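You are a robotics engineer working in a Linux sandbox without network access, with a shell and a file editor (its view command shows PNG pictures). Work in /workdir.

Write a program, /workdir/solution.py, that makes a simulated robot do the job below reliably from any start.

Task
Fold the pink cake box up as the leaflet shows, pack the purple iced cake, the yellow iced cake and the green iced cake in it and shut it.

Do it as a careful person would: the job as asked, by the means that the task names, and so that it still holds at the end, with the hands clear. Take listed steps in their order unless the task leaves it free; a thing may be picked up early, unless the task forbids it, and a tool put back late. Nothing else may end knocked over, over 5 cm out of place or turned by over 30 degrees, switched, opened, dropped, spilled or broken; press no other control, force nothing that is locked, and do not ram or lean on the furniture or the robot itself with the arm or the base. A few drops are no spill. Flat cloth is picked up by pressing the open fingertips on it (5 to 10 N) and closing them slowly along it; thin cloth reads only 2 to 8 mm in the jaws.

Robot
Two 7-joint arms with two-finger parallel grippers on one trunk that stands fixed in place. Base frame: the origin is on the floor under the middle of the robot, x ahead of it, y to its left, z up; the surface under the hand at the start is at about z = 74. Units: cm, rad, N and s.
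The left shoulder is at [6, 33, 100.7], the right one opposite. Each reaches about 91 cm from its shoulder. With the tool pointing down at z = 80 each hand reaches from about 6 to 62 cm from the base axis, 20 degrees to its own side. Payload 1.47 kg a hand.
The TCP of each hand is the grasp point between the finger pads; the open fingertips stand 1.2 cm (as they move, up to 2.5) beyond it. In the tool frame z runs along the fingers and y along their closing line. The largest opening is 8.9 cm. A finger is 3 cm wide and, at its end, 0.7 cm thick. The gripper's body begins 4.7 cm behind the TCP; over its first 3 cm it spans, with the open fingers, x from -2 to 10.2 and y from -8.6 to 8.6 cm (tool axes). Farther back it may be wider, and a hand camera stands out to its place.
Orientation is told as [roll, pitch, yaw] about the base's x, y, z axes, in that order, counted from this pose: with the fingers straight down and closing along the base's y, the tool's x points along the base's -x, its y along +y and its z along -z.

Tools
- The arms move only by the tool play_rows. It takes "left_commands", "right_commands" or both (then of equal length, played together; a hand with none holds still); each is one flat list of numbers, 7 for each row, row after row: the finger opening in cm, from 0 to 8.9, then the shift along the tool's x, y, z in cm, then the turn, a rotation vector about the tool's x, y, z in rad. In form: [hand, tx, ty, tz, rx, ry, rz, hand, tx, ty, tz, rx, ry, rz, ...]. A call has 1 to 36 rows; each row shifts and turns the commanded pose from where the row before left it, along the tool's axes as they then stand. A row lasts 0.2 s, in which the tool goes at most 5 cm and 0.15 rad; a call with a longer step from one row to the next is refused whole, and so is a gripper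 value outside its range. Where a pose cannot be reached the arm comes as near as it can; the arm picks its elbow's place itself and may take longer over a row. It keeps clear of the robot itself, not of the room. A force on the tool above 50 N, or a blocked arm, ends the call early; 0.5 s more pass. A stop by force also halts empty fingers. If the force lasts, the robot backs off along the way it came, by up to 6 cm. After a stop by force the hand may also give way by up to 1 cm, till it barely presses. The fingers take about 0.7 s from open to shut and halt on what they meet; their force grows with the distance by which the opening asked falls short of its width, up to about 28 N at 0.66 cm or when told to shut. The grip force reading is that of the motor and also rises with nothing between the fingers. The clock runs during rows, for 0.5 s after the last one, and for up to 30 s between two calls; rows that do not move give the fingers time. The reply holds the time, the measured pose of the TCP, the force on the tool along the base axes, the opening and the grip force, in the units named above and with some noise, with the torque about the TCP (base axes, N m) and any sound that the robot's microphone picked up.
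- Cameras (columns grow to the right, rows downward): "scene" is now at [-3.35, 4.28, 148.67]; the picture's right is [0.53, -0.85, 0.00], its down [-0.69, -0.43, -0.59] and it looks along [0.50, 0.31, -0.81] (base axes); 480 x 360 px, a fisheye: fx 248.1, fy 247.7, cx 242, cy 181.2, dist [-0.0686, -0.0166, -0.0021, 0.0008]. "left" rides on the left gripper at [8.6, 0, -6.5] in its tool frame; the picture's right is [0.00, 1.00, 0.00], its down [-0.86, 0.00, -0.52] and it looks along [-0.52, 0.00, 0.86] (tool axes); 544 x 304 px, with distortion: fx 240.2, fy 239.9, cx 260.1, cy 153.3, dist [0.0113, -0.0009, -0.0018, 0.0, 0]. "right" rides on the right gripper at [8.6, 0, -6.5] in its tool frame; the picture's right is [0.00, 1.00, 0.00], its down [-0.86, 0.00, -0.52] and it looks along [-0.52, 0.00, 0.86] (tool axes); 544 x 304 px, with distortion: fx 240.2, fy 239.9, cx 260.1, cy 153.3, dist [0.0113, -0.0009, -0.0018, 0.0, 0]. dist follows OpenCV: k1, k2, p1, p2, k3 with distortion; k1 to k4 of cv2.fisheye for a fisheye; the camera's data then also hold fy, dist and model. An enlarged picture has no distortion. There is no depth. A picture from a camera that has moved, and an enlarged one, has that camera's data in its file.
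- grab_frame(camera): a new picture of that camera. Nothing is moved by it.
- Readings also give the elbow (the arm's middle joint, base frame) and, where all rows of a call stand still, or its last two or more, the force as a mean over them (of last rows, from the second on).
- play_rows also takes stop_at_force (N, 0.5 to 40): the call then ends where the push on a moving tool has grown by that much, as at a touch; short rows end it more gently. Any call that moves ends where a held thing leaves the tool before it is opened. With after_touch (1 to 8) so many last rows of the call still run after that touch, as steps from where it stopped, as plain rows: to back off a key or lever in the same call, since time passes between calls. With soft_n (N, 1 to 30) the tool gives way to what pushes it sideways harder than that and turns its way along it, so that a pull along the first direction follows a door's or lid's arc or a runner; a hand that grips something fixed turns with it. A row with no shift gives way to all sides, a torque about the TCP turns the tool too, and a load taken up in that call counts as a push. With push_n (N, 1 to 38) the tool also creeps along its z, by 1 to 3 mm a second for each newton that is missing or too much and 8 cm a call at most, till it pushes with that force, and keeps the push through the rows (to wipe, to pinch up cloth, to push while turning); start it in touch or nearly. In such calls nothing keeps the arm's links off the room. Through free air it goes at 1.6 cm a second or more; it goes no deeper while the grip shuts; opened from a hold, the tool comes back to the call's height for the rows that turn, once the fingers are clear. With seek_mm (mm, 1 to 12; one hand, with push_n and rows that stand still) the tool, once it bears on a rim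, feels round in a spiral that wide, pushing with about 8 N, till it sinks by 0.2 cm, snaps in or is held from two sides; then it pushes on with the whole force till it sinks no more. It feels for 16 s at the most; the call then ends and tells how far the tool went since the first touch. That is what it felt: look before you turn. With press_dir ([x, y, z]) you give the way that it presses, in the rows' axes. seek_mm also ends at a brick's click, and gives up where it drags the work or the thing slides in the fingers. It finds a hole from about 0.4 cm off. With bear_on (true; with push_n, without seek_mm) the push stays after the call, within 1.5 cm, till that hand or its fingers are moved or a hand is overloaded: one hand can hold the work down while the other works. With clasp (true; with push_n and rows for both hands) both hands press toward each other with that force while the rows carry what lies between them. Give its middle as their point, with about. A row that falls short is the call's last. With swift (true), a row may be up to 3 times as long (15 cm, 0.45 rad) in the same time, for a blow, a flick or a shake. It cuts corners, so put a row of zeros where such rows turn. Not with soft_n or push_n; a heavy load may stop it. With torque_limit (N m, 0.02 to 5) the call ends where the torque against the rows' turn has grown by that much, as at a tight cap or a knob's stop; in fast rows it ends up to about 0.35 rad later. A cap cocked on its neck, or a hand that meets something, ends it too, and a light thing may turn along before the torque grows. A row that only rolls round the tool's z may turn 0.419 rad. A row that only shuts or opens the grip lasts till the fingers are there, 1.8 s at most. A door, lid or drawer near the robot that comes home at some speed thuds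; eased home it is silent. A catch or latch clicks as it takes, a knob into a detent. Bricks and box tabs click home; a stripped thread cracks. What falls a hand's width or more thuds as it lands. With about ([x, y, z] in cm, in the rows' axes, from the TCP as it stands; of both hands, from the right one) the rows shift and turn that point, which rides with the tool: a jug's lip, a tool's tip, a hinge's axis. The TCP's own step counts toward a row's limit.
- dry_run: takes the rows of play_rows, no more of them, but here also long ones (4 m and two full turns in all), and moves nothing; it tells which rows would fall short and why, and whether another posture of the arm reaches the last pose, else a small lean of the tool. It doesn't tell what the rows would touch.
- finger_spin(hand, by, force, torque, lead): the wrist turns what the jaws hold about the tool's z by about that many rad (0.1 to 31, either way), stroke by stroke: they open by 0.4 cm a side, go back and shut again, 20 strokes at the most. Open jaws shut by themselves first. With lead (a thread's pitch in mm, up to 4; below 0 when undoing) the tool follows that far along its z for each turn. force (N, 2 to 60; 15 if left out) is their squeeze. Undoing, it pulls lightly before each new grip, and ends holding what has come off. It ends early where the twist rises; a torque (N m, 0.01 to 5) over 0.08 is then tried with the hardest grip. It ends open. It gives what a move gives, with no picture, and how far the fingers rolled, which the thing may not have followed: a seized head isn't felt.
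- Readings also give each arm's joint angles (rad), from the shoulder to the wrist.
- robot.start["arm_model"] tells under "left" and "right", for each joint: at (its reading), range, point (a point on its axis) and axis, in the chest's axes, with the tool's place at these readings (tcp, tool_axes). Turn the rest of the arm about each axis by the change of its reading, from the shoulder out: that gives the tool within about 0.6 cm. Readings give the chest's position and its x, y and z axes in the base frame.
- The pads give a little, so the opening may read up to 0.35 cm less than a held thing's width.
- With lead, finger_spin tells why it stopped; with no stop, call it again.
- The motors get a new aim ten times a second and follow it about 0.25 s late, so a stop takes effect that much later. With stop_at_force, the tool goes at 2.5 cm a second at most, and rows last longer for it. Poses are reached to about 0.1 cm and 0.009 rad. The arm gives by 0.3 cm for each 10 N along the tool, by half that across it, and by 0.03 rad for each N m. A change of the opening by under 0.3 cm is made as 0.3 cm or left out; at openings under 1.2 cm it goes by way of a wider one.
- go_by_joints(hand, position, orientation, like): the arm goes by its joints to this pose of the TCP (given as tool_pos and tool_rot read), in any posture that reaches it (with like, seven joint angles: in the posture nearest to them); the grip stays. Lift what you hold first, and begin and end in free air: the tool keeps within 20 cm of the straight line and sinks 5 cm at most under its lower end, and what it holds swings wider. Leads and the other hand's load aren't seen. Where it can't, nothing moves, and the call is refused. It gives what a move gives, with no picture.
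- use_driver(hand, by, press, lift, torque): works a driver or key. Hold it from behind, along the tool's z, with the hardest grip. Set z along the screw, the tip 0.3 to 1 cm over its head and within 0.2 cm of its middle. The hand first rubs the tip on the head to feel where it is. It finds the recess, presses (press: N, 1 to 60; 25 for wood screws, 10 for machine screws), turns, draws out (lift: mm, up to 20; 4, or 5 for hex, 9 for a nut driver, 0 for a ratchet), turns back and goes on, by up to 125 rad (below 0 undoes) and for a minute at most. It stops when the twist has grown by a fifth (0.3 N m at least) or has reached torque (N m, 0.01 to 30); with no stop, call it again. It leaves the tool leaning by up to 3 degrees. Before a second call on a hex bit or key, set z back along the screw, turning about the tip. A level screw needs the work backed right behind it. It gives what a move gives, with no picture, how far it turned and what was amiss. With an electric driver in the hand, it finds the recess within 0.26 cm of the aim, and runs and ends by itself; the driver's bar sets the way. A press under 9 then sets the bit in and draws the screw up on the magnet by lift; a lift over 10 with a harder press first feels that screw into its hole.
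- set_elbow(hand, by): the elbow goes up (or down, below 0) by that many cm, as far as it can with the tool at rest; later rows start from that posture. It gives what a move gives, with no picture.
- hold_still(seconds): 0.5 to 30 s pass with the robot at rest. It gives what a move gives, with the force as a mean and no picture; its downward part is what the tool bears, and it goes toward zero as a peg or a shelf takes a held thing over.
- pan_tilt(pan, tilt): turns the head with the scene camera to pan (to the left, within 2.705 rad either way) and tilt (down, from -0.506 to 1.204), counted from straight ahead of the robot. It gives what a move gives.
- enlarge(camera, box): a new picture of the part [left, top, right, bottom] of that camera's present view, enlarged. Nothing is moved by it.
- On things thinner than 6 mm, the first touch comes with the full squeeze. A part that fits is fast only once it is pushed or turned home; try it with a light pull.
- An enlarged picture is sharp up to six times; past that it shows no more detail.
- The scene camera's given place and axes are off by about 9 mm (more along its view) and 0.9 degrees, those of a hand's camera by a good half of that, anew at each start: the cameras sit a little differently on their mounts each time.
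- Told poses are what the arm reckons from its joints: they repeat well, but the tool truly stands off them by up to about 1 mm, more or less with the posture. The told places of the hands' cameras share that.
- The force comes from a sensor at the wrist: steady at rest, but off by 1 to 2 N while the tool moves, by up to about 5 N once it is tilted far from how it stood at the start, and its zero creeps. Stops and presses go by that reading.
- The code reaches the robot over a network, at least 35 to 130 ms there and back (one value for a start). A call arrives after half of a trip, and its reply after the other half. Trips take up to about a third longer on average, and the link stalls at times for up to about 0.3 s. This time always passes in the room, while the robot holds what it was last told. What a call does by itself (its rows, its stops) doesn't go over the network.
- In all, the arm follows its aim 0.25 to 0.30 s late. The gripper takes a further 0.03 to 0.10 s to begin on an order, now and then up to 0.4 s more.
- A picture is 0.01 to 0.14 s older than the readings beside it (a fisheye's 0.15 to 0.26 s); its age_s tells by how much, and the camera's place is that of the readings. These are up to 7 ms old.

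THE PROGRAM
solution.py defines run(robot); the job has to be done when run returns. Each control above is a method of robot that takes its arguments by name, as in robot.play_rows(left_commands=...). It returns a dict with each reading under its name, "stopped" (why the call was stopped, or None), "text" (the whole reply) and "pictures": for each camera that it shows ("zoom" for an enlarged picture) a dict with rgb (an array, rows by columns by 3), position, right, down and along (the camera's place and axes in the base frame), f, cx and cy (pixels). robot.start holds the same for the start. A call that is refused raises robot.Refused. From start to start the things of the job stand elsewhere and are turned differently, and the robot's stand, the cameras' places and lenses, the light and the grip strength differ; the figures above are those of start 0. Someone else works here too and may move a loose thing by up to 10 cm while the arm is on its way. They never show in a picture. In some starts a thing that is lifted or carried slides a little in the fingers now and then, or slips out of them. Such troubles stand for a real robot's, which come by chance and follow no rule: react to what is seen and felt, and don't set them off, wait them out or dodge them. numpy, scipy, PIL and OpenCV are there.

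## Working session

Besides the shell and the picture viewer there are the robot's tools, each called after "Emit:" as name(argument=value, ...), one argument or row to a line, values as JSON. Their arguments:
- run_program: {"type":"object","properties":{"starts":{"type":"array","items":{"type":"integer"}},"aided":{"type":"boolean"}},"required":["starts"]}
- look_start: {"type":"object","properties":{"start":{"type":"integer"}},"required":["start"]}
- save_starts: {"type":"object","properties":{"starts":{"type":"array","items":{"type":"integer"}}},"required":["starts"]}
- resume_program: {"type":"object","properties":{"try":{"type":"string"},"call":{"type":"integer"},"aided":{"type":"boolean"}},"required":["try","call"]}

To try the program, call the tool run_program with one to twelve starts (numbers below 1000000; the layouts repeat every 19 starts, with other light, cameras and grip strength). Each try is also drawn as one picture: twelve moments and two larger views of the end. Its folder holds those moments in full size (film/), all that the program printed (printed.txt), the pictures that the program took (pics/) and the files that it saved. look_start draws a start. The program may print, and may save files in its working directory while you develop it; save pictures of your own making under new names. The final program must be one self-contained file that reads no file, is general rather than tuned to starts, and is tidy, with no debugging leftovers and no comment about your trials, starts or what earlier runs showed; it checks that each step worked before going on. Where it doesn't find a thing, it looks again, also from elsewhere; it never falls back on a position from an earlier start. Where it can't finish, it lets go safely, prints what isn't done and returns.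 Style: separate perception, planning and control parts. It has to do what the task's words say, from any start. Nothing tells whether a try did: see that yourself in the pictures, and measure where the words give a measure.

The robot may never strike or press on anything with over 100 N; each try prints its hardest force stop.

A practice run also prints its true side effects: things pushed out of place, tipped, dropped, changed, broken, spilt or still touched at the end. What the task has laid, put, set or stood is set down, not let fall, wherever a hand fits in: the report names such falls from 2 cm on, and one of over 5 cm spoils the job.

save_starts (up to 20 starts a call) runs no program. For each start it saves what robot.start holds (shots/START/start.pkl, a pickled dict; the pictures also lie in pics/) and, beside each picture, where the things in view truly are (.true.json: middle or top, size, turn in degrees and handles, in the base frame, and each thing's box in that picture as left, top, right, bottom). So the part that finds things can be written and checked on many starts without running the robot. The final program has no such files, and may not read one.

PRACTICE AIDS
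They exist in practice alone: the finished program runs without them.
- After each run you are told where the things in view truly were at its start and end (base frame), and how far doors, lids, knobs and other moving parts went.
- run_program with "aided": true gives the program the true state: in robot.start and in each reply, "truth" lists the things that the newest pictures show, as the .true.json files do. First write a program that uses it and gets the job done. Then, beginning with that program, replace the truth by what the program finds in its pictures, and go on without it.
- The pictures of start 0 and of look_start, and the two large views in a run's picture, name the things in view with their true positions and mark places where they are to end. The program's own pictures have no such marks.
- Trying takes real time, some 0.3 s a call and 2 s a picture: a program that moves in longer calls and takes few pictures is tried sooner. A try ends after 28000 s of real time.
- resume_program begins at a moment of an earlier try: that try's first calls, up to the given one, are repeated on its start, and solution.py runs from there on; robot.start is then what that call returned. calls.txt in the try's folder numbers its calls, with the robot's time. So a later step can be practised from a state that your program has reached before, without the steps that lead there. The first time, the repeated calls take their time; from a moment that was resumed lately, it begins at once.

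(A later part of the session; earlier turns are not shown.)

```bash
cd /workdir && cat src/p2.py
```

```text
# ======================================================================================================
# Perception
# ======================================================================================================

# Colours as (log red/green, log blue/green), once a camera's cast is taken off.
PINK = vec(0.33, 0.0)
ICING = {'purple': ((0.09, 0.12), (0.5, 0.7)), 'yellow': ((-0.06, -1.6), (0.32, -0.38)),
         'green': ((-0.7, -1.0), (-0.13, -0.18))}      # lowest and highest, in light and in shade
ICING_LOW, ICING_HIGH = 1.1, 2.3
EDGE, FACE = 120, 240   # grey levels in a drawing of the box

Cake = namedtuple('Cake', 'centre yaw misfit')


class Camera:
    """What has been learnt about a camera: its colour cast, and its error (turn, shift, swelling of edges)."""

    def __init__(self, name):
        self.name = name
        self.cast = np.zeros(2)
        self.error = np.zeros(7)
        self.spread = vec(*[0.016] * 3, *[0.9] * 3, 0.5) * (1.0 if name == SCENE else 0.6)


class Picture:
    def __init__(self, data, camera):
        self.data, self.camera = data, camera
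        self.rgb = cv2.GaussianBlur(np.asarray(data['rgb'], np.float32), (0, 0), 0.7)
        self.axes = vec(data['right'], data['down'], data['along']).T
        self.mount = np.eye(3) if camera.name == SCENE else self.axes

    @property
    def eye(self):
        return self.data['position'] + self.mount @ self.camera.error[3:6]

    def project(self, points):
        axes = Rotation.from_rotvec(self.mount @ self.camera.error[:3]).as_matrix() @ self.axes
        x, y, z = np.moveaxis((points - self.eye) @ axes, -1, 0)
        z = np.maximum(z, 0.3 * np.hypot(x, y) + 1e-6)
        a, b, k = x / z, y / z, self.data.get('dist')
        r2 = a * a + b * b + 1e-12
        if self.data.get('model') == 'fisheye':
            t = np.arctan(np.sqrt(r2))
            gain = t * np.polyval([*k[::-1], 1], t * t) / np.sqrt(r2)
            a, b = a * gain, b * gain
        elif k is not None:
            gain = np.polyval([k[4], k[1], k[0], 1], r2)
            a, b = (a * gain + 2 * k[2] * a * b + k[3] * (r2 + 2 * a * a),
                    b * gain + 2 * k[3] * a * b + k[2] * (r2 + 2 * b * b))
        focal = self.data['f']
        return np.stack([focal * a + self.data['cx'], self.data.get('fy', focal) * b + self.data['cy']], -1)

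    def colours(self, pixels=None):
        """Colours without the cast, at a 2-D array of pixels or of the whole picture; black outside it."""
        rgb = self.rgb if pixels is None else cv2.remap(self.rgb, pixels.astype(np.float32), None, cv2.INTER_LINEAR)
        return rgb / np.exp(vec(self.camera.cast[0], 0, self.camera.cast[1]))

    def colours_at(self, points):
        return self.colours(self.project(points))


def tint(rgb):
    return np.log((rgb[..., ::2] + 4) / (rgb[..., 1:2] + 4))


def is_card(rgb):
    redness, blueness = np.moveaxis(tint(rgb), -1, 0)
    return (redness > 0.14) & (blueness > -0.25)


def is_table(rgb):
    redness, blueness = np.moveaxis(tint(rgb), -1, 0)
    return (blueness - redness > 0.2) & (redness < -0.03) & (blueness > 0.03)


def plan_view(centre, half_x, half_y, cell):
    """A level grid of points round a centre; rows run along y, columns along x."""
    x, y = np.meshgrid(np.arange(-half_x, half_x + cell / 2, cell), np.arange(-half_y, half_y + cell / 2, cell))
    return centre + np.stack([x, y, 0 * x], -1)


def fill(image, corners, value):
    hull = cv2.convexHull(np.round(np.clip(corners, -4000, 4000) * 16).astype(np.int32).reshape(-1, 2))
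    cv2.fillConvexPoly(image, hull, value, cv2.LINE_AA, 4)


def silhouette(picture, box):
    mask = np.zeros(picture.rgb.shape[:2], np.uint8)
    for slab in box.slabs().values():
        fill(mask, picture.project(slab), 255)
    return mask


def covered(mask, pixels):
    return cv2.remap(mask, pixels.astype(np.float32), None, cv2.INTER_NEAREST) > 127


# ------------------------------------------------------------------------------------------ the box

def search_box(picture, box):
    """Match the box's shape over the whole table; returns the best frame and how well it fits (0 to 1)."""
    cell, reach, (x, y, z) = 0.5, 36, box.frame.origin
    grid = plan_view(vec(50, 10, z), 70, 85, cell)
    rgb = picture.colours_at(grid)
    card = (is_card(rgb) & (tint(rgb)[..., 1] < 0.3)).astype(np.float32)
    table = is_table(rgb).astype(np.float32)
    trial, best = Box(None), (-np.inf, box.frame)
    trial.angles = box.angles
    for yaw in range(-180, 180, 4):
        trial.frame = Frame(x, y, z, yaw)
        shape = np.zeros((int(2 * reach / cell) + 1,) * 2, np.uint8)
        for slab in trial.slabs().values():
            sight = slab - picture.eye
            shadow = picture.eye + sight * (z - picture.eye[2]) / sight[..., 2:]
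            fill(shape, ((shadow - trial.frame.origin)[..., :2] + reach) / cell, 255)
        shape = (shape > 127).astype(np.float32)
        ring = cv2.dilate(shape, np.ones((9, 9))) - shape
        score = (cv2.filter2D(card - table, -1, shape) - cv2.filter2D(card, -1, ring)) / shape.sum()
        row, column = np.unravel_index(score.argmax(), score.shape)
        if score[row, column] > best[0]:
            best = (score[row, column], Frame(*grid[row, column], yaw))
    return best[1], best[0]


def learn_cast(picture, box):
    """Take the camera's colour cast from the flat blank."""
    rgb = picture.colours_at(box.frame.to_world(plan_view(MIDDLE, 6, 16, 1)))
    card = is_card(rgb)
    if card.sum() > 60:
        picture.camera.cast = picture.camera.cast + np.median(tint(rgb)[card], 0) - PINK


def rim_points(box):
    """Points along the edges of the firm panels (box frame), with the edge's direction, the way out of the
    panel, the panel's normal and whether the edge is a crease."""
    rows = []
    for name, (rot, shift) in fold_up(box.angles).items():
        if not box.is_firm(name):
            continue
        outline = PANELS[name].outline
        creases = [p for n, p in PANELS.items() if p.parent and name in (n, p.parent)]
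        for start, end in zip(outline, np.roll(outline, -1, 0)):
            length = norm(end - start)
            along = (end - start) / length
            out = np.cross(along, UP)
            out *= np.sign(out @ (start - outline.mean(0)))
            crease = any(abs(((start + end) / 2 - p.hinge) @ p.outward) < 0.01 for p in creases)
            rows += [[rot @ (start + along * s) + shift, rot @ along, rot @ out, rot @ UP, crease * UP]
                     for s in np.arange(0.45, length - 0.3, 0.5)]
    return np.array(rows).transpose(1, 0, 2)


class Outline:
    """The places where one picture shows card meeting table, each paired with a point of the box."""

    def __init__(self, picture, box, rim, reach):
        points, along, out, face, crease = rim
        world, rot = box.frame.to_world(points), box.frame.rot
        sight = world - picture.eye
        across = np.cross(sight, along @ rot.T)
        across /= norm(across)[:, None]
        across *= np.sign(np.sum(across * (out @ rot.T), 1))[:, None]
        face = face @ rot.T
        swell = -HALF * np.sign(np.sum(face * sight, 1)) * np.sum(face * across, 1)
        swell = np.where(crease[:, 2] > 0, HALF, np.maximum(swell, 0.3 * swell))
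        world = world + across * swell[:, None]
        pixels = picture.project(world)
        tangent = picture.project(world + 0.1 * along @ rot.T) - pixels
        normal = tangent[:, ::-1] * (1, -1) / (norm(tangent)[:, None] + 1e-9)
        scale = np.sum((picture.project(world + 0.1 * across) - pixels) * normal, 1) / 0.1
        normal *= np.sign(scale)[:, None]
        clear = 2.5 + np.abs(scale)[:, None, None] * vec(0.15, 0.5)[:, None]
        free = ~covered(silhouette(picture, box), pixels[:, None] + clear * normal[:, None]).any(1)
        free &= (sight @ picture.axes[:, 2] > 0.5 * norm(sight))
        free &= np.all((pixels > 4) & (pixels < vec(*picture.rgb.shape[1::-1]) - 5), 1)
        self.picture, self.points = picture, box.frame.to_local(world[free])
        self.normal, self.seen, self.misses = normal[free], pixels[free], 0
        if free.any():
            self._find_edges(reach * np.median(np.abs(scale[free])))

    def _find_edges(self, reach):
        """Search along each normal, in half pixels, for card on the inside and table on the outside."""
        gap, count = 7, int(2 * reach) + 2
        steps = np.arange(-count - gap, count + gap + 1) / 2
        rgb = self.picture.colours(self.seen[:, None] + steps[:, None] * self.normal[:, None])
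        card, table, redness = is_card(rgb), is_table(rgb), rgb[..., 0] - 1.06 * rgb[..., 1]
        valid = card[:, :-2 * gap] & table[:, 2 * gap:]
        drop = np.where(valid, (redness[:, :-4] - redness[:, 4:])[:, gap - 2:2 - gap], 0)
        first = drop.argmax(1)
        window = np.take_along_axis(redness, first[:, None] + np.arange(2 * gap + 1), 1)
        inside, outside = window[:, :2].mean(1, keepdims=True), window[:, -2:].mean(1, keepdims=True)
        share = np.clip((window - outside) / np.maximum(inside - outside, 1), 0, 1).sum(1)
        offset = steps[first] + (share - 0.5) / 2
        found = drop.max(1) > 2
        self.misses = int(np.sum(~found & (table[:, :gap].all(1) | card[:, -gap:].all(1))))
        self.seen = (self.seen + offset[:, None] * self.normal)[found]
        self.points, self.normal = self.points[found], self.normal[found]

    def residuals(self, frame):
        pixels = self.picture.project(frame.to_world(self.points))
        return np.sum((pixels - self.seen) * self.normal, 1) + self.picture.camera.error[6]


def fit_box(box, pictures, calibrate=False, reaches=(1.2, 0.5, 0.3)):
    """Move the box's frame onto its outline in the pictures; with calibrate, fit the cameras' errors too.
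    Returns the share of the outline that agrees, and its length in points."""
    cameras = list(dict.fromkeys(p.camera for p in pictures)) if calibrate else []
    state = np.concatenate([box.frame.origin, [box.frame.yaw]] + [c.error for c in cameras])
    prior = np.concatenate([state[:4], np.zeros(7 * len(cameras))])
    spread = np.concatenate([(2, 2, 1e-4, 5)] + [c.spread for c in cameras])
    rim = rim_points(box)

    def residuals(values):
        box.frame = Frame(*values[:4])
        for i, camera in enumerate(cameras):
            camera.error = values[4 + 7 * i:11 + 7 * i]
        return np.concatenate([outline.residuals(box.frame) for outline in outlines])

    for reach in reaches:
        outlines = [Outline(picture, box, rim, reach) for picture in pictures]
        for _ in range(5):
            misfit = residuals(state)
            slope = np.stack([residuals(state + 1e-4 * step) - misfit for step in np.eye(len(state))], 1) / 1e-4
            weight = 1 / (1 + (misfit / (2.5 * reach)) ** 2)
            state = state - np.linalg.solve(slope.T @ (weight[:, None] * slope) + np.diag(spread ** -2.0),
                                            slope.T @ (weight * misfit) + (state - prior) / spread ** 2)
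        misfit = residuals(state)
    agreeing = int(np.sum(np.abs(misfit) < 2.5))
    return agreeing / max(1, len(misfit) + sum(outline.misses for outline in outlines)), agreeing


def draw_box(picture, slabs):
    """The box as the picture should show it: the card's faces and cut edges on a black table."""
    image, eye = np.zeros(picture.rgb.shape[:2], np.uint8), picture.eye
    for slab in sorted(slabs.values(), key=lambda s: 10 * s[..., 2].mean() - norm(s.mean((0, 1)) - eye)):
        pixels = picture.project(slab)
        fill(image, pixels, EDGE)
        fill(image, pixels[norm(slab.mean(1) - eye).argmin()], FACE)
    return image


def measure_crease(box, pictures, name, lowest, highest):
    """The angle of one crease at which the drawn box looks most like the pictures: red on the card's faces,
    and with the pattern of the flutes on its cut edges."""
    seen = []
    for picture in pictures:
        rgb = picture.colours()
        other = cv2.morphologyEx((~is_card(rgb) & ~is_table(rgb)).astype(np.uint8), cv2.MORPH_OPEN, np.ones((7, 7)))
        pattern = np.sqrt(np.abs(cv2.cornerMinEigenVal(np.sqrt(picture.rgb.mean(-1)), 5, 3)))
        seen.append((np.interp(tint(rgb)[..., 0], (-0.1, 0.28), (0, FACE)).astype(np.float32),
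                     1 - cv2.dilate(other, np.ones((5, 5))), np.clip(600 * (pattern - 0.15), 0, 300)))

    def misfit(angle):
        slabs, total = box.slabs({**box.angles, name: angle}), 0
        for picture, (redness, usable, flutes) in zip(pictures, seen):
            drawn = draw_box(picture, slabs)
            total += np.sum(np.abs(drawn - redness) * usable) - np.sum(flutes[drawn == EDGE])
        return total

    rough = min(np.arange(lowest, highest + 1, 2.0), key=misfit)
    return min(rough + np.arange(-1.5, 2, 0.5), key=misfit)


# ---------------------------------------------------------------------------------------- the cakes

def icing_mask(rgb, colour):
    shade, (lowest, highest) = tint(rgb), ICING[colour]
    mask = np.all((shade > lowest) & (shade < highest), -1) & (rgb.max(-1) > 24)
    mask = cv2.morphologyEx(mask.astype(np.uint8), cv2.MORPH_CLOSE, np.ones((5, 5)))
    return cv2.morphologyEx(mask, cv2.MORPH_OPEN, np.ones((5, 5)))


def find_cakes(picture, colour, near, reach):
    """The ovals of that icing within reach of a point on the table that stand free on table or card."""
    cell, middle = 0.1 if reach < 20 else 0.2, (ICING_LOW + ICING_HIGH) / 2
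    grid = plan_view(near + middle * UP, reach, reach, cell)
    rgb = picture.colours_at(grid)
    ground = is_table(rgb) | (is_card(rgb) & (tint(rgb)[..., 1] > -0.15))
    bearings = np.arange(0, 360, 10)
    normals = np.stack([cos(bearings), sin(bearings)], 1)
    waves = np.column_stack([normals, cos(2 * bearings), sin(2 * bearings), np.ones(len(bearings))])
    found = []
    for contour in cv2.findContours(icing_mask(rgb, colour), cv2.RETR_EXTERNAL, cv2.CHAIN_APPROX_NONE)[0]:
        if not 11 < cv2.contourArea(contour) * cell ** 2 < 34:
            continue
        edge = grid[contour[:, 0, 1], contour[:, 0, 0]]
        sight = edge.mean(0) - picture.eye
        smear = sight[:2] / sight[2] * (ICING_HIGH - ICING_LOW) / 2
        support = (edge[:, :2] @ normals.T).max(0) - np.abs(normals @ smear)
        x, y, c, s, radius = shape = np.linalg.lstsq(waves, support, rcond=None)[0]
        misfit = np.std(support - waves @ shape) + abs(radius - 2.5) + abs(np.hypot(c, s) - 0.4)
        ring = np.abs(norm(grid[..., :2] - (x, y)) - 4.8) < 0.5
        if misfit < 0.85 and ground[ring].mean() > 0.45:
            found.append(Cake(vec(x, y, near[2]), heading(c, s) / 2, misfit))
    return found


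def shows_cake(picture, colour, foot):
    """Whether that icing is seen where a cake standing at the point has it. The side counts as well as the top,
    which is glossy and may mirror the room."""
    rim = [foot + 1.9 * level(bearing) + z * UP for bearing in range(0, 360, 30) for z in (1.5, ICING_HIGH)]
    outline = np.zeros(picture.rgb.shape[:2], np.uint8)
    fill(outline, picture.project(vec(*rim)), 255)
    return np.sum(icing_mask(picture.colours(), colour) * outline) > 0.25 * np.sum(outline)


# ---------------------------------------------------------------------------------------- the table

class Table:
    """The free table top as the pictures show it, and how far it reaches to each side of the blank."""
    CELL = 0.25

    def __init__(self, pictures, box, cakes):
        middle = box.frame.to_world(MIDDLE)
        self.grid = grid = plan_view(middle, 60, 70, self.CELL)
        free = np.zeros(grid.shape[:2], np.uint8)
        for slab in box.slabs().values():
            fill(free, (slab - grid[0, 0])[..., :2] / self.CELL, 1)
        free = cv2.dilate(free, np.ones((9, 9))) > 0
        for cake in cakes:
            free |= norm(grid - cake.centre) < 5
        for picture in pictures:
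            rgb = picture.colours_at(grid)
            table = is_table(rgb)
            if table.any():
                free |= table & (rgb[..., 2] > 0.55 * np.percentile(rgb[table, 2], 70))
        blocked = cv2.morphologyEx((~free).astype(np.uint8), cv2.MORPH_OPEN, np.ones((5, 5)))
        self.room = cv2.distanceTransform(1 - blocked, cv2.DIST_L2, 5) * self.CELL
        x, y = grid[0, :, 0], grid[:, 0, 1]
        self.front, self.far = self._run(x, middle[0], blocked[np.abs(y - middle[1]) < 12].sum(0))
        self.right, self.left = self._run(y, middle[1], blocked[:, (x > self.front + 3) & (x < self.far - 3)].sum(1))
        self.wall = self.left + 1

    def _run(self, places, start, blocked):
        ends = places[blocked * self.CELL > 3]
        return ends[ends < start].max(initial=places[0]), ends[ends > start].min(initial=places[-1])

    def free_spots(self, radius):
        return self.grid[::4, ::4][self.room[::4, ::4] > radius]
```

```bash
cd /workdir && cat src/p3.py
```

```text
# ======================================================================================================
# Planning
# ======================================================================================================

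# A hand's pose: the point between the fingertips, the tool's axes and the opening. None means "as before".
Pose = namedtuple('Pose', 'tip rot gap', defaults=(None, None, None))
STAY = Pose()
POINTING_DOWN = np.diag([-1.0, 1.0, -1.0])
CAMERA_PLACE, CAMERA_AXIS = vec(8.6, 0, -6.5), vec(-0.52, 0, 0.854)
WRIST = 24.7            # from the TCP back to the wrist
REACH = 69.5            # from the shoulder to the wrist


def stance(yaw, lean=0, toward=0):
    """Tool axes with the wrist leant toward a bearing. At yaw -180 the jaws close along y, the camera at +x."""
    return turn(level(toward + 90), lean) @ turn(UP, yaw) @ POINTING_DOWN


def tip_length(gap):
    """How far the fingertips stand beyond the TCP."""
    return np.sqrt(30.25 - (gap / 2 - 0.92) ** 2) - 2.96


def wrist(pose):
    return pose.tip - (tip_length(pose.gap) + WRIST) * pose.rot[:, 2]


def within_reach(pose, shoulder):
    """The pose, leant about its tip toward the shoulder as far as the arm's length asks."""
    for _ in range(4):
        stretch = wrist(pose) - shoulder
        axis = np.cross(pose.rot[:, 2], stretch) / norm(stretch) * max(0, norm(stretch) - REACH) / WRIST
        pose = pose._replace(rot=Rotation.from_rotvec(axis).as_matrix() @ pose.rot)
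    return pose


def trace(start, ways, step, swing):
    """Cut the straight lines through some poses into rows."""
    path = []
    for way in ways:
        end = Pose(*[old if new is None else new for old, new in zip(start, way)])
        shift, opening = end.tip - start.tip, end.gap - start.gap
        twist = Rotation.from_matrix(start.rot.T @ end.rot).as_rotvec()
        count = int(max(norm(shift) / step, norm(twist) / swing, abs(opening) / 2.5)) + 1
        path += [Pose(start.tip + t * shift, start.rot @ Rotation.from_rotvec(t * twist).as_matrix(),
                      start.gap + t * opening) for t in np.arange(1, count + 1) / count]
        start = end
    return path


class Arm:
    """An arm's kinematics, for choosing postures with the elbow up and the joints off their limits."""

    def __init__(self, start, side):
        model, chest, axes = start['arm_model'][side], vec(*start['chest position']), vec(*start['chest axes'])
        self.zero, (self.lowest, self.highest) = vec(*model['at']), vec(*model['range']).T
        self.points, self.axes = chest + model['point'] @ axes, model['axis'] @ axes
        self.tcp, self.rot = chest + model['tcp'] @ axes, (model['tool_axes'] @ axes).T
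        self.shoulder = self.points[0]

    def forward(self, joints):
        turns = Rotation.from_rotvec(self.axes * (joints - self.zero)[:, None]).as_matrix()
        rot, shift, points, axes = np.eye(3), np.zeros(3), np.zeros((7, 3)), np.zeros((7, 3))
        for i in range(7):
            points[i], axes[i] = rot @ self.points[i] + shift, rot @ self.axes[i]
            rot = rot @ turns[i]
            shift = points[i] - rot @ self.points[i]
        return rot @ self.tcp + shift, rot @ self.rot, points, axes

    def swivel(self, joints):
        shoulder, _, _, elbow, wrist = self.forward(joints)[2][:5]
        along = (wrist - shoulder) / norm(wrist - shoulder)
        top = UP - along * along[2]
        return np.arctan2((elbow - shoulder) @ np.cross(top, along), (elbow - shoulder) @ top)

    def solve(self, tcp, rot, swivel, joints):
        for _ in range(30):
            at, axes_at, points, axes = self.forward(joints)
            now = self.swivel(joints)
            error = np.r_[(tcp - at) / 30, Rotation.from_matrix(rot @ axes_at.T).as_rotvec(), swivel - now]
            if np.abs(error).max() < 1e-3:
                return wrap(joints, -np.pi, 2 * np.pi)
            swivel_slope = [(self.swivel(joints + 1e-4 * step) - now) / 1e-4 for step in np.eye(7)[:4]] + [0] * 3
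            slope = np.vstack([np.cross(axes, at - points).T / 30, axes.T, swivel_slope])
            change = slope.T @ np.linalg.solve(slope @ slope.T + 1e-4 * np.eye(7), error)
            joints = joints + change * min(1, 0.5 / np.abs(change).max())
        return None

    def posture(self, tcp, rot, present, wall, may_flip):
        x, y, _ = tcp - WRIST * rot[:, 2] - self.shoulder
        best = (np.inf, None)
        for swivel in (0, -20, 20, -40):
            for bend in ((0, 0.9), (0, -0.7), (1.4, 0.7), (-1.4, 0.7)):
                if best[0] < abs(swivel) / 40:
                    continue
                guess = vec(np.arctan2(y, x) * self.axes[0, 2], 0.4, 0, 1.9, *bend, 0)
                joints = self.solve(tcp, rot, np.radians(swivel), guess)
                margin = 0 if joints is None else np.minimum(joints - self.lowest, self.highest - joints).min()
                if margin > 0.05 and (may_flip or joints[5] > 0):
                    cost = (abs(swivel) / 40 + 6 * max(0, 0.5 - margin) + 0.1 * np.abs(joints - present).sum()
                            + 0.3 * abs(joints[4]) + 3 * max(0, 0.4 - abs(joints[5]))
                            + max(0, self.forward(joints)[2][2:, 1].max() + 12 - wall))
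                    best = min(best, (cost, joints), key=lambda option: option[0])
        return best[1]


def view_pose(target, bearing, height, shoulder):
    """A pose whose camera looks at the target from that bearing, or from as near to it as the arm reaches."""
    rot, camera = stance(bearing - 180), target + height * (UP + 0.6 * level(bearing))
    stretch = camera - rot @ (CAMERA_PLACE + WRIST * UP) - shoulder
    camera = camera - stretch * (1, 1, 0) * max(0, 1 - (REACH - 3.5) / norm(stretch))
    rot = Rotation.from_rotvec(np.cross(rot @ CAMERA_AXIS, (target - camera) / norm(target - camera))).as_matrix() @ rot
    return Pose(camera - rot @ (CAMERA_PLACE - tip_length(8.9) * UP), rot, 8.9)


# ------------------------------------------------------------------------------ laying out the table

def work_frame(table, height):
    """Where the box is folded: in reach of both hands, with room for them all round."""
    y = min(table.left - 47, max(8, table.right + 28))
    x = max(table.front + 15, min(47, table.far - 28, 54 - 0.6 * y))
    return Frame(x, y, height)


def slide_path(start, goal, table):
    """The frames that the blank goes through: it shifts to the goal early, while it turns about its middle."""
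    swing, first, last = wrap(goal.yaw - start.yaw), start.to_world(MIDDLE), goal.to_world(MIDDLE)
    frames = [start]
    for t in np.linspace(0, 1, int(max(abs(swing) / 3, norm(last - first) / 0.4)) + 3)[1:]:
        yaw = start.yaw + t * swing
        frame = Frame(*(first + min(1, 2.5 * t) * (last - first) - turn(UP, yaw) @ MIDDLE), yaw)
        frame.origin[0] -= max(0, frame.to_world(BLANK)[:, 0].max() + 2 - table.far)
        frames.append(frame)
    return frames


def first_stroke(frames):
    """As many of the frames as the hands can turn the blank through without stepping round."""
    strokes = 1 + abs(wrap(frames[-1].yaw - frames[0].yaw)) // 66
    return frames[:int(np.ceil(len(frames) / strokes))]


def slide_spots(frames, wall):
    """Where on the blank the left and the right fingertip press to take it through these frames: on opposite
    outer panels, as nearly side by side as can be."""
    pairs = vec(((0, 25), (0, -13.7)), ((10.9, 8.7), (-10.9, -9)), ((-10.9, 8.7), (10.9, -9)), ((11.2, 0), (-11.2, 0)))
    pairs = np.pad(np.vstack([pairs, pairs[:, ::-1]]), ((0, 0), (0, 0), (0, 1)))

    def merit(pair):
        left, right = np.transpose([frame.to_world(pair)[:, 1] for frame in frames])
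        return (left - right).min() / norm(pair[0] - pair[1]) - max(0, left.max() + 14 - wall)

    return dict(zip((LEFT, RIGHT), max(pairs, key=merit)))


def slide_poses(frames, spot, shoulder):
    """A fingertip's poses on that spot, in the world. It turns with the blank, and ends a little beyond the goal
    because the arm gives."""
    farthest = max(frames, key=lambda frame: norm(frame.to_world(spot) - shoulder))
    upright = Pose(farthest.to_world(spot), stance(farthest.yaw - frames[len(frames) // 2].yaw - 180), 0)
    rot = farthest.rot.T @ within_reach(upright, shoulder).rot
    spot = spot + np.clip(12 * rot[:, 2], -1, 1) * (1, 1, 0)
    poses = [Pose(frame.to_world(spot), frame.rot @ rot, 0) for frame in frames]
    last_step = poses[-1].tip - poses[-2].tip
    return poses + [Pose(poses[-1].tip + 0.3 * last_step / (norm(last_step) + 1e-6), poses[-1].rot, 0)]


def out_of_the_way(points, frames, margin=0.0):
    """Which points lie clear of the sliding blank, and of the hands that fold it in its last frame."""
    x, y, _ = frames[-1].to_local(points).T
    clear = (y > 32.5 + margin) | ((y < -20 - margin) & (np.abs(x) > 7 + margin))
    bearings = np.transpose([level(bearing) for bearing in range(0, 360, 10)])
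    for frame in frames:
        clear &= (frame.to_local(points) @ bearings - (BLANK @ bearings).max(0)).max(-1) > 3.8 + margin
    return clear


# --------------------------------------------------------------------------------- carrying the cakes

SLOTS = (vec(-4.8, 0.6, 2 * HALF), vec(0, 0.6, 2 * HALF), vec(4.8, 0.6, 2 * HALF))
CARRY, OVER_WALL = 3.0, WALL + 0.9      # heights of a carried cake's foot


class Grasp(namedtuple('Grasp', 'yaw lean lengthwise')):
    """A way to hold a cake: by its ends or by its sides, with the hand leant away from its camera."""

    @property
    def shut(self):
        return 5.4 if self.lengthwise else 3.75

    @property
    def height(self):
        return max(0.6, 0.3 + 1.5 * abs(sin(self.lean)))

    @property
    def fits_tray(self):
        return self.lengthwise and not self.lean

    def at(self, foot):
        return Pose(foot + self.height * UP, stance(self.yaw, self.lean, self.yaw), self.shut + 2.6)


class Surroundings:
    """What a hand at a cake has to keep clear of, in the world: wall, leaflet, the other cakes and raised panels."""
    BODY = vec(*[(x, y * side, -7.2) for x, y in ((10.2, 1.6), (2, 8.6), (-2, 8.6)) for side in (-1, 1)], (-6, 0, -15))

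    def __init__(self, table, shoulder, box, cakes):
        self.table, self.shoulder, self.cakes = table, shoulder, vec(*[cake.centre for cake in cakes])
        edges = np.vstack([np.vstack(np.linspace(face, np.roll(face, 1, 0), 12)) for face, _ in box.slabs().values()])
        heights = edges[:, 2] - box.frame.origin[2]
        self.low, self.high = edges[heights > 1], edges[heights > 6]

    def room(self, pose):
        def distance(parts, points):
            return norm((parts[:, None] - points)[..., :2]).min(initial=np.inf)

        corners = vec(*[(x, y * (pose.gap / 2 + 0.8), 0) for x in (-1.5, 1.5) for y in (-1, 1)])
        fingers, body = pose.tip + corners @ pose.rot.T, pose.tip + self.BODY @ pose.rot.T
        stretch = wrist(pose) + CARRY * UP - self.shoulder
        forearm = wrist(pose) - 7.6 * stretch / norm(stretch)
        return min(self.table.wall - body[:, 1].max(), self.table.wall - 10.5 - forearm[1],
                   self.table.far - body[:, 0].max(), REACH + 1 - norm(stretch), distance(fingers, self.cakes) - 3,
                   distance(fingers, self.low), distance(body, self.high) - 1.5)

    def grasp(self, cake):
        """Take the cake by its ends with an upright hand if there is room for that."""
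        def merit(grasp):
            return (min(self.room(grasp.at(cake.centre)), 1.5) + 0.7 * grasp.lengthwise - abs(grasp.lean) / 40
                    - abs(grasp.yaw + 180) / 1000)

        forearm = heading(*(cake.centre - self.shoulder)[:2])
        bearings = [wrap(cake.yaw + 90 * quarter) for quarter in range(4)]
        return max((Grasp(bearing - 180, lean, bool(quarter % 2)) for quarter, bearing in enumerate(bearings)
                    for lean in (0, -12, 12, 24, 36) if abs(wrap(bearing - forearm)) < 150), key=merit)

    def parking_spot(self, cake, grasp, frames):
        """The nearest free spot on this hand's side of the box, from which the cake can go straight to the tray."""
        spots = self.table.free_spots(6)
        spots = spots[out_of_the_way(spots, frames, 1.5) & (frames[-1].to_local(spots)[:, 1] * self.shoulder[1] > 0)]
        for spot in spots[np.argsort(norm(spots - cake.centre))]:
            if norm(spot - self.cakes).min() > 8 and self.room(grasp.at(spot)) > 1:
                later = self.grasp(cake._replace(centre=spot))
                if later.fits_tray and self.room(later.at(spot)) > 1.7:
                    return spot
        raise Trouble('there is no free spot for a cake')


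def route_to_slot(start, slot, side):
    """Way points of a cake's foot (box frame): low over the table, round the raised lid, then over the wall.
    The hand has room to turn at the second one."""
    if side == LEFT:
        lane = np.clip(start[1], 30, 35)
        approach = [(start[0], lane, start[2]), (15.5, lane, CARRY), (15.5, slot[1] + 3, CARRY),
                    (12.5, slot[1], OVER_WALL)]
    else:
        approach = [(start[0], -16, start[2]), (slot[0], -16, CARRY), (slot[0], -11.5, OVER_WALL)]
    return vec(*approach, (*slot[:2], OVER_WALL))


# ------------------------------------------------------------------------------------ folding strokes

# One hand holds the box down while the other folds: which hand, where, how it stands and how it pulls.
Hold = namedtuple('Hold', 'side spot rot pull')
FLOOR_FAR = Hold(LEFT, vec(2, 0, 0), stance(-180, 45, 60), vec(5, 0))
FLOOR_NEAR = Hold(RIGHT, vec(-1, 0, 0), stance(-30, 45, -120), vec(-5, 0))
FLOOR_BACK = Hold(LEFT, vec(0, 2.5, 0), stance(-180, 38, 90), vec(0, 0))
LID_FAR = Hold(RIGHT, vec(2, 17.5, 0), stance(-180, 45, -80), vec(5, 0))
LID_NEAR = Hold(RIGHT, vec(-2, 17.5, 0), stance(-180, 45, -100), vec(-5, 0))
LID_BACK = Hold(RIGHT, vec(0, 12.5, 0), stance(-180, 42, -90), vec(0, -4))

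# A crease keeps half of its bend, and a little more if it is held there for some seconds. The flap is left
# short of square, so that it bears on the inner wall and keeps the lid shut.
Fold = namedtuple('Fold', 'hold yaw bend dwell least')
FOLDS = {
    'near side': Fold(FLOOR_FAR, -270, 146, 8, 82),
    'far side': Fold(FLOOR_NEAR, -90, 146, 8, 82),
    'far back ear': Fold(FLOOR_NEAR, -90, 150, 8, 70),
    'near back ear': Fold(FLOOR_NEAR, -90, 150, 8, 70),
    'far front ear': Fold(FLOOR_BACK, -270, 153, 8, 70),
    'near front ear': Fold(FLOOR_BACK, -270, 153, 8, 70),
    'near wing': Fold(LID_FAR, -90, 153, 8, 84),
    'far wing': Fold(LID_NEAR, -90, 153, 8, 84),
    'flap': Fold(LID_BACK, -180, 120, 0.5, 50),
}


class Lever:
    """Poses in which the pad of the outer finger works on a panel that turns about a level hinge."""
    GAP = 3.0

    def __init__(self, name, yaw, length=None):
        panel = PANELS[name]
        self.hinge, self.outward = panel.hinge, panel.outward
        self.length = length or ((panel.outline - panel.hinge) @ panel.outward).max()
        self.rot = stance(yaw, 10, heading(*panel.outward[:2]))
        self.pad = self.rot[:, 1] * np.sign(self.rot[:, 1] @ self.outward) * self.GAP / 2

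    def at(self, out, up):
        return Pose(self.hinge + out * self.outward + up * UP - self.pad, self.rot, self.GAP)

    def place(self, pose):
        point = pose.tip + self.pad - self.hinge
        return vec(point @ self.outward, point[2])

    def under_edge(self, angle, depth=0.9, shortening=0):
        out, up = (self.length - shortening) * ray(angle)
        return self.at(out + 0.18 * depth, max(up - depth, 0.2))

    def on_face(self, angle):
        return self.at(*((self.length - 0.9) * ray(angle) + 0.15 * ray(angle - 90) + (0, HALF)))


def ear_pose(name, yaw, angle, gap=0, up=0):
    """The shut fingers against the outer face of an ear that stands at that angle."""
    mirror = np.sign(PANELS[name].hinge)
    along, face = mirror * level(90 + angle), mirror * level(angle)
    lean, upright = np.interp(angle, (45, 90), (8, 0)), stance(yaw)
    finger = 1.5 * abs(face @ upright[:, 0]) + (1.15 + 0.016 * lean) * abs(face @ upright[:, 1])
    tip = mirror * (HALF_WIDTH, 6.4, 0) + 3.4 * along + (HALF + gap + finger) * face + (0.5 + up + 0.02 * lean) * UP
    return Pose(tip, stance(yaw, lean, 90 - 90 * mirror[0]), 0)


# The front wall is rolled in the plane x = 0; points are (y, z) from its foot.

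def jaws(outer, inner):
    """The pose that puts the two fingertips at these points."""
    y, z = (outer + inner) / 2
    return Pose(vec(0, y - HALF_DEPTH, z), stance(-180, heading(*(inner - outer)), -90), norm(inner - outer))


def on_inner_wall(wall, roll, distance, lean=0):
    """Where the inner fingertip bears on the inner wall, rolled that far from a front wall at that angle."""
    chain = WALL * ray(180 - wall) + 0.65 * ray(180 - wall - min(0.8 * roll, 88)) + distance * ray(180 - wall - roll)
    return chain + (0, HALF) + (HALF + 0.65 * max(0, sin(wall + roll + lean))) * ray(270 - wall - roll)


def one_finger(point, lean):
    return jaws(point - 4.4 * ray(lean), point)


def pushing_over():
    """The inner fingertip stands the front wall up and tips the inner wall over the ears."""
    stages = [(wall, wall / 8, 58) for wall in (45, 60, 75, 90)] + [(91, 35, 58), (91, 60, 52), (91, 85, 40),
                                                                    (90, 110, 25)]
    return [one_finger(vec(-11, 12), 55), one_finger(vec(-11, 5.2), 58),
            *[one_finger(on_inner_wall(wall, roll, 2.9, lean), lean) for wall, roll, lean in stages]]


def regaining_wall():
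    """The outer pad stands up a wall that was rolled and has sprung back."""
    outer = [vec(-4.5, 9), vec(-4.5, 1), vec(-2.4, 1.2), vec(-1.2, 1.9), vec(-0.5, 2.4), vec(-HALF, 2.6)]
    return [jaws(point, point + 7.2 * ray(25)) for point in outer] + [straddle(89, 110, 2.6, 3.2)]


def straddle(wall, roll, height, distance):
    return jaws(vec(0, HALF) + height * ray(180 - wall) + HALF * ray(270 - wall), on_inner_wall(wall, roll, distance))


def squeeze(gap, height):
    return jaws(vec(-HALF, height), vec(gap - HALF, height))


# The lid is worked in the same plane; points are (y, z) in the box frame.

def on_lid(wall, lid, distance, off=HALF):
    return vec(HALF_DEPTH, HALF) + WALL * ray(wall) + distance * ray(wall + lid) + off * ray(wall + lid - 90)


def lifting_flap(angle):
    """The jaws hold the flap and have raised the lid's end to that angle."""
    lean = 0.42 * angle
    return Pose(vec(0, *(on_lid(0.8 * angle, 0.27 * angle, LID, 0) + 1.47 * ray(90 + lean))), stance(-180, lean, -90))


def pushing_lid(wall, lid, distance=10.4):
    """The shut fingers behind the lid: as a ramp under its end at first, then with their tip on its face."""
    lean = np.interp(wall + lid, (15, 60), (28, 45))
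    if wall + lid + lean < 90:
        tip = on_lid(wall, lid, LID + HALF) - 0.9 * ray(180 - lean) - (LID + HALF - distance) * ray(90 - lean)
    else:
        tip = on_lid(wall, lid, distance) + 0.65 * ray(-lean) * np.sign(sin(wall + lid + lean))
    return Pose(vec(0, *tip), stance(-180, lean, 90), 0)


def guiding_flap(lid, flap, distance, gap=0):
    """The shut fingers bend the flap in, with the back wall upright and the lid at that angle."""
    angle = 90 + lid + flap
    point = on_lid(90, lid, LID, 0) + distance * ray(angle) + (HALF + gap) * ray(angle - 90)
    return Pose(vec(0, *(point - 0.65 * ray(55))), stance(-180, 55, -90), 0)
```

```bash
cd /workdir && cat src/p4.py; cat src/dbg.py
```

```text
# ======================================================================================================
# Control
# ======================================================================================================

class Slipped(Trouble):
    """What the hand carried has left it."""


class Rig:
    """The robot, with poses and forces told in the box's frame."""

    def __init__(self, robot, box):
        self.robot, self.box, self.readings = robot, box, robot.start
        self.clicks, self.wall = 0, np.inf
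        self.cameras = {name: Camera(name) for name in (LEFT, RIGHT, SCENE)}
        self.hands = {side: Hand(self, side) for side in (LEFT, RIGHT)}
        self.overview = None

    @property
    def frame(self):
        return self.box.frame

    def local(self, tip, rot=None, gap=None):
        """A pose that is given in the world."""
        return Pose(self.frame.to_local(tip), None if rot is None else self.frame.rot.T @ rot, gap)

    def call(self, control, **arguments):
        try:
            reply = getattr(self.robot, control)(**arguments)
        except self.robot.Refused as refusal:
            raise Trouble(f'{control} was refused: {refusal}') from None
        if 'left_tool_pos' in reply:
            self.readings = reply
        self.clicks += ''.join(re.findall(r'heard:.*', reply.get('text', ''))).count('click')
        return reply

    def wait(self, seconds):
        self.call('hold_still', seconds=seconds)

    def look(self, name):
        picture = Picture(self.call('grab_frame', camera=name)['pictures'][name], self.cameras[name])
        if name == SCENE:
            self.overview = picture
        return picture

    def zoom(self, points):
        """An enlarged picture from the head camera that holds these points of the world."""
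        pixels, size = self.overview.project(points), vec(*self.overview.rgb.shape[1::-1])
        half = size / 2 * min(1, ((np.ptp(pixels, axis=0) + 24) / size).max())
        middle = np.clip((pixels.min(0) + pixels.max(0)) / 2, half, size - half)
        reply = self.call('enlarge', camera=SCENE, box=[*(middle - half).tolist(), *(middle + half).tolist()])
        return Picture(reply['pictures']['zoom'], self.cameras[SCENE])

    def move(self, ways, step=4.0, swing=0.13, **options):
        """Take each hand through its way points. Returns True if that ended early at a touch."""
        paths = {hand: trace(hand.pose(), poses, step, swing) for hand, poses in ways.items()}
        count, done, restarts = max(map(len, paths.values())), 0, 0
        while done < count:
            rows = range(done, min(count, done + 36))
            commands = {hand.side + '_commands': hand.rows([path[min(i, len(path) - 1)] for i in rows])
                        for hand, path in paths.items()}
            stopped = self.call('play_rows', **commands, **options)['stopped']
            for hand in paths:
                hand.update_aim(bool(stopped) or 'push_n' in options)
            if not stopped:
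                done = rows.stop
            elif 'as much as was asked' in stopped:
                return True
            elif 'held thing left' not in stopped or restarts > 4:
                raise Trouble(stopped)
            elif any(hand.grasp for hand in paths):
                raise Slipped(stopped)
            else:
                restarts += 1
                done += int(re.search(r'row (\d+)', stopped).group(1)) - 1
        return False


class Hand:
    def __init__(self, rig, side):
        self.rig, self.side, self.arm = rig, side, Arm(rig.readings, side)
        self.aim, self.gap = self.tool(), min(8.9, self.read('grip_width'))
        self.grasp, self.strain = None, np.zeros(3)

    def read(self, name):
        return self.rig.readings[f'{self.side}_{name}']

    def tool(self):
        return vec(*self.read('tool_pos')), Rotation.from_euler('xyz', self.read('tool_rot')).as_matrix() @ POINTING_DOWN

    def force(self):
        return self.read('contact_force') @ self.rig.frame.rot

    def pose(self, measured=False):
        (tcp, rot), gap = (self.tool(), self.read('grip_width')) if measured else (self.aim, self.gap)
        return Pose(self.rig.frame.to_local(tcp + tip_length(gap) * rot[:, 2]), self.rig.frame.rot.T @ rot, gap)

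    def tool_at(self, pose):
        frame = self.rig.frame
        tip, rot, gap = within_reach(Pose(frame.to_world(pose.tip), frame.rot @ pose.rot, pose.gap), self.arm.shoulder)
        return tip - tip_length(gap) * rot[:, 2], rot

    def rows(self, path):
        """The commands that take the aim along a path."""
        commands = []
        for pose in path:
            (tcp, rot), self.aim = self.aim, self.tool_at(pose)
            self.gap = float(np.clip(pose.gap, 0, 8.9))
            commands += [self.gap, *((self.aim[0] - tcp) @ rot), *Rotation.from_matrix(rot.T @ self.aim[1]).as_rotvec()]
        return [float(number) for number in commands]

    def update_aim(self, lost):
        """After a stop, a press or a row that fell short, the robot goes on from where the tool is."""
        tcp, rot = self.tool()
        astray = norm(tcp - self.aim[0]) > 0.5 or Rotation.from_matrix(rot.T @ self.aim[1]).magnitude() > 0.04
        if lost or (astray and norm(self.force()) < 2.5):
            self.aim = tcp, rot

    def move(self, *ways, **options):
        return self.rig.move({self: ways}, **options)

    def shift(self, *offset, **options):
        self.move(Pose(self.pose().tip + offset), **options)

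    def jump(self, pose, may_flip=True):
        """Go to a pose through free air, in a well-chosen posture. A flipped wrist cannot be stood upright."""
        if pose.gap is not None and abs(pose.gap - self.gap) > 0.2:
            self.move(Pose(gap=pose.gap))
        tcp, rot = self.tool_at(pose._replace(gap=self.gap))
        if norm(tcp - self.aim[0]) < 1 and np.allclose(rot, self.aim[1], atol=0.05):
            self.move(pose)
            return
        joints = self.arm.posture(tcp, rot, self.read('joint angles'), self.rig.wall, may_flip)
        if joints is None:
            raise Trouble(f'the {self.side} hand does not reach')
        stopped = self.rig.call('go_by_joints', hand=self.side, position=tcp.tolist(), like=joints.tolist(),
                                orientation=Rotation.from_matrix(rot @ POINTING_DOWN).as_euler('xyz').tolist())['stopped']
        self.aim = tcp, rot
        self.update_aim(bool(stopped))
        if stopped:
            raise Trouble(stopped)

    def come_down(self, *ways, force=6):
        if self.move(*ways, step=0.5, stop_at_force=force):
            raise Trouble(f'the {self.side} hand came down on something')

    def touch(self, pose, depth, force=3):
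        """From a pose, go down until the fingers touch. Returns the force read before the touch."""
        self.come_down(pose, STAY, STAY)
        idle = self.force()
        if not self.move(Pose(pose.tip - depth * UP), step=0.2, stop_at_force=force):
            raise Trouble(f'the {self.side} hand touched nothing')
        return idle

    def press(self, force, shift=(0, 0, 0)):
        """Press straight down, and keep on pressing until this hand moves again."""
        pose = self.pose()
        self.move(Pose(pose.tip + shift), STAY, STAY, STAY, step=0.3, push_n=force, bear_on=True,
                  press_dir=(-UP @ pose.rot).tolist())

    def hold_down(self, hold, force=30):
        """Pin the box, and trim the sideways force so that it stays put when the other hand pushes."""
        self.jump(Pose(hold.spot + 12 * UP, hold.rot, 0))
        idle = self.touch(Pose(hold.spot + 1.5 * UP), 1.5)
        self.press(12)
        felt = self.force() - idle
        excess = felt[:2] * force / max(felt[2], 8) - hold.pull
        for _ in range(3):
            shift = vec(*excess, 0) / 16
            self.strain += shift
            self.press(force, shift)
            excess = (self.force() - idle)[:2] - hold.pull
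            if norm(excess) < 2:
                break

    def let_up(self):
        """Come off what the hand presses on without dragging it."""
        relaxed, self.strain = self.pose().tip - self.strain, np.zeros(3)
        self.move(Pose(relaxed + 1.4 * UP), Pose(relaxed + 4 * UP), step=0.7)
        self.update_aim(True)
        self.shift(*(5 * UP - 5 * self.pose().rot[:, 2]))

    def foot(self):
        """Where the foot of the carried cake is."""
        return self.pose().tip - self.grasp.height * UP

    def carry(self, *feet, step=2.5):
        self.move(*[Pose(foot + self.grasp.height * UP) for foot in feet], step=step)

    def withdraw(self):
        """Set down what the hand carries, let go, and back out along the fingers."""
        grasp, self.grasp = self.grasp, None
        if grasp and self.read('gripper_force') > 0.4:
            self.move(Pose(self.pose().tip * (1, 1, 0) + grasp.height * UP), step=0.3, stop_at_force=3)
        if grasp or (self.read('gripper_force') > 5 and self.read('grip_width') > 0.2):
            self.move(Pose(gap=min(8.9, self.read('grip_width') + 2)), STAY, STAY)
        if self.pose().tip[2] < 12:
            self.let_up()

    def look(self):
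        self.rig.wait(0.5)
        return self.rig.look(self.side)


# ---- DEBUG (not part of the final program)
import pickle, base64, zlib, time, traceback, sys
_print=print; _t=open('trace.txt','w',buffering=1) if __name__!='__main__' else None; _f=open('dbg.txt','w',buffering=1) if __name__!='__main__' else None
def print(*a,**k):
    _print(*a,**{**k,'file':_f})
    if str(a[0]).startswith(('Could','Not done','The box','END')): _print(*a)
np.set_printoptions(precision=2, suppress=True, linewidth=200)
TN={'near side':'left side','far side':'right side','near front ear':'left front ear','far front ear':'right front ear','near back ear':'left back ear','far back ear':'right back ear','near wing':'left lid wing','far wing':'right lid wing','flap':'lid flap'}
AB={'right side':'RS','left side':'LS','right front ear':'RFE','left front ear':'LFE','right back ear':'RBE','left back ear':'LBE','front wall':'FW','wall top':'WT','inner wall':'IW','back wall':'BW','lid':'LID','left lid wing':'LW','right lid wing':'RW','lid flap':'FL'}
G={'n':0,'truth':{},'job':None,'fit':None,'log':[]}
def T(): return f"[{G['n']} {G['job'].rig.readings['time']:.0f}s]"
def angs(only=None): return ' '.join(f"{v}={G['truth'][k]['now']:.0f}" for k,v in AB.items() if k in G['truth'] and (not only or v in only.split()) and abs(G['truth'][k]['now'])>0.5)
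def boxerr(f):
    t=G['truth'].get('pink cake box')
    return f"at {f.origin} {f.yaw:.1f}"+(f" err {f.origin[:2]-t['centre'][:2]} {wrap(f.yaw-t['yaw']):.1f}" if t else '')
_call=Rig.call
def call(self,control,**a):
    G['n']+=1; r=_call(self,control,**a)
    for t in r.get('truth') or []: G['truth'][t['name'].replace('pink cake box ','')]=t
    for ln in r.get('text','').split('\n'):
        if 'heard' in ln: print('   ',T(),ln)
    if r.get('stopped') and 'as much as was asked' not in r['stopped']: print('    STOP',T(),r['stopped'])
    for h in (LEFT,RIGHT):
        if h+'_contact_force' in r and norm(r[h+'_contact_force'])>40: print('    FORCE',T(),h,r[h+'_contact_force'])
    if control=='play_rows':
        for h in (LEFT,RIGHT):
            if h+'_commands' in a:
                H=self.hands[h]; m=H.pose(True); _print(T(),h[0],len(a[h+'_commands'])//7,m.tip,'d',m.tip-H.pose().tip,'g',round(m.gap,2),H.read('gripper_force'),'F',H.force(),'|',angs(TRACE),'|',np.array(H.read('joint angles')),H.read('elbow'),file=_t)
    if control in('play_rows','go_by_joints') and r['left_elbow'][1]>self.wall-13 and ('left_commands' in a or a.get('hand')==LEFT): print('    ELBOW',T(),control[0],len(a.get('left_commands',[]))//7,r['left_elbow'],round(self.wall),np.array(r['left_joint angles']))
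    if control=='go_by_joints':
        e=np.abs(np.array(r[a['hand']+'_joint angles'])-a['like']).max()
        if e>0.5: print('    posture',T(),np.array(a['like']),r[a['hand']+'_joint angles'])
    return r
Rig.call=call
_ua=Hand.update_aim
def ua(self,lost):
    a=self.aim; _ua(self,lost)
    if not lost and self.aim is not a: print('    SHORT',T(),self.side,self.aim[0]-a[0],round(Rotation.from_matrix(a[1].T@self.aim[1]).magnitude(),3),self.read('joint angles'))
Hand.update_aim=ua
def record(kind,box,pictures,**k):
    if KEEP: G['log'].append(dict(kind=kind,n=G['n'],frame=(*box.frame.origin,box.frame.yaw),angles=dict(box.angles),loose=set(box.loose),truth=dict(G['truth']),
        pics=[(p.camera.name,p.camera.cast.copy(),p.camera.error.copy(),{**p.data,'rgb':cv2.imencode('.png',np.asarray(p.data['rgb']))[1]}) for p in pictures],**k))
_fit=fit_box
def fit_box(box,pictures,calibrate=False,reaches=(1.2,0.5,0.3)):
    record('fit',box,pictures,calibrate=calibrate,reaches=reaches)
    r=_fit(box,pictures,calibrate,reaches); print('    fit',T(),''.join(p.camera.name[0] for p in pictures),f'{r[0]:.2f}/{r[1]}',boxerr(box.frame))
    if calibrate: print('      ',*[f"{c.name[0]} {np.degrees(c.error[:3])} {c.error[3:]} {c.cast}" for c in G['job'].rig.cameras.values()])
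    return r
_mc=measure_crease
def measure_crease(box,pictures,name,lo,hi):
    record('crease',box,pictures,name=name,lo=lo,hi=hi)
    a=_mc(box,pictures,name,lo,hi); t=G['truth'].get(TN.get(name,name)); print('    crease',name,a,'true',t and t['now']); return a
measure_crease=measure_crease
_sc=Job.see_cake
def sc(self,colour,pictures,near,reach):
    record('cake',self.box,pictures if reach<20 or colour=='purple' else [],colour=colour,near=near,reach=reach)
    r=_sc(self,colour,pictures,near,reach); c=self.cakes.get(colour); t=G['truth'].get(colour+' iced cake')
    if not r or reach<20 or (t and norm(c.centre[:2]-t['centre'][:2])>1): print('    cake',T(),colour,len(pictures),*((c.centre[:2],round(c.yaw),round(c.misfit,2)) if r else ('NONE',)),*(('err',c.centre[:2]-t['centre'][:2],round(wrap(c.yaw-t['yaw'],-90,180)),t['tilt']) if r and t else (t and t['centre'],)))
    return r
Job.see_cake=sc
_is=shows_cake
def shows_cake(picture,colour,point):
    record('share',G['job'].box,[picture],colour=colour,point=point)
    r=_is(picture,colour,point); t=G['truth'].get(colour+' iced cake'); print('    share',T(),colour,int(r),*((t['centre']-point,t['yaw'],t['tilt']) if t else ()),[G['job'].rig.readings[h+'_gripper_force'] for h in (LEFT,RIGHT)]); return r
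_mt=Job.map_table
def mt(self,pictures):
    record('table',self.box,pictures); _mt(self,pictures); t=self.table; print('    table',vec(t.front,t.far,t.right,t.left))
Job.map_table=mt
_hd=Hand.hold_down
def hd(self,*a,**k): _hd(self,*a,**k); print('    hold',T(),self.force(),self.strain)
Hand.hold_down=hd
_touch=Hand.touch
def touch(self,*a,**k):
    r=_touch(self,*a,**k)
    if VERBOSE: print('    touch',T(),self.side[0],self.pose(True).tip,self.force()-r)
    return r
Hand.touch=touch
def state(job):
    r=job.rig
    return base64.b64encode(zlib.compress(pickle.dumps(dict(n=G['n'],start={k:START[k] for k in('arm_model','chest position','chest axes')},frame=(*job.box.frame.origin,job.box.frame.yaw),angles=job.box.angles,loose=job.box.loose,
        cams={k:vars(c) for k,c in r.cameras.items()},wall=r.wall,hands={k:(h.aim,h.gap,h.strain) for k,h in r.hands.items()},readings={k:v for k,v in r.readings.items() if k not in('pictures','truth','arm_model')},
        cakes={k:tuple(c) for k,c in job.cakes.items()},goal=job.goal and tuple(job.goal.origin),hold=[k for k,v in globals().items() if v is job.hold and v is not None],
        table=job.table and {**vars(job.table),'grid':job.table.grid[::4,::4].astype('f4'),'room':job.table.room[::4,::4].round(1).astype('f2')},overview=r.overview and {**r.overview.data,'rgb':None})))).decode()
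def restore(robot,s):
    s=pickle.loads(zlib.decompress(base64.b64decode(s))); robot.start={**s['readings'],**s['start']}; job=Job(robot); r=job.rig; G['n']=s['n']
    job.box.frame=Frame(*s['frame']); job.box.angles=s['angles']; job.box.loose=s['loose']; r.wall=s['wall']
    for k,c in s['cams'].items(): vars(r.cameras[k]).update(c)
    for k,h in s['hands'].items(): r.hands[k].aim,r.hands[k].gap,r.hands[k].strain=h
    job.cakes={k:Cake(*c) for k,c in s['cakes'].items()}; job.goal=s['goal'] and Frame(*s['goal']); job.hold=globals()[s['hold'][0]] if s['hold'] else None
    if s['table']:
        job.table=Table.__new__(Table); vars(job.table).update(s['table'])
        for k in('grid','room'): setattr(job.table,k,getattr(job.table,k).astype(float).repeat(4,0).repeat(4,1))
    if s['overview']: r.overview=Picture({**s['overview'],'rgb':np.zeros((360,480,3),'u1')},r.cameras[SCENE])
    return job
def run(robot):
    global START
    STATE=STATES and min(STATES,key=lambda s:abs(pickle.loads(zlib.decompress(base64.b64decode(s)))['readings']['time']-robot.start['time']))
    job=restore(robot,STATE) if STATE else Job(robot); START=robot.start; G['job']=job; t0=time.time()
    steps=job.steps(); persist=job.persist; Job.ATTEMPTS=TRIES
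    def p(title,*a):
        i=[s[0] for s in steps].index(title); open(f'state{i}.txt','w').write(state(job))
        print(f'STEP {i}',T(),title,f'real {time.time()-t0:.0f} cpu {time.process_time():.0f}'); r=persist(title,*a); print('   =',angs()); return r
    job.persist=p; job.steps=lambda: steps[FIRST:LAST]
    try: (EXTRA(job) if EXTRA else job.run())
    except Exception: traceback.print_exc(file=sys.stdout); traceback.print_exc(file=_f)
    print('END',T(),f'real {time.time()-t0:.0f}')
    if KEEP: pickle.dump(G['log'],open('log.pkl','wb'))
STATES=[]; TRACE=None; FIRST=0; LAST=None; KEEP=True; VERBOSE=True; TRIES=Job.ATTEMPTS; EXTRA=None
```

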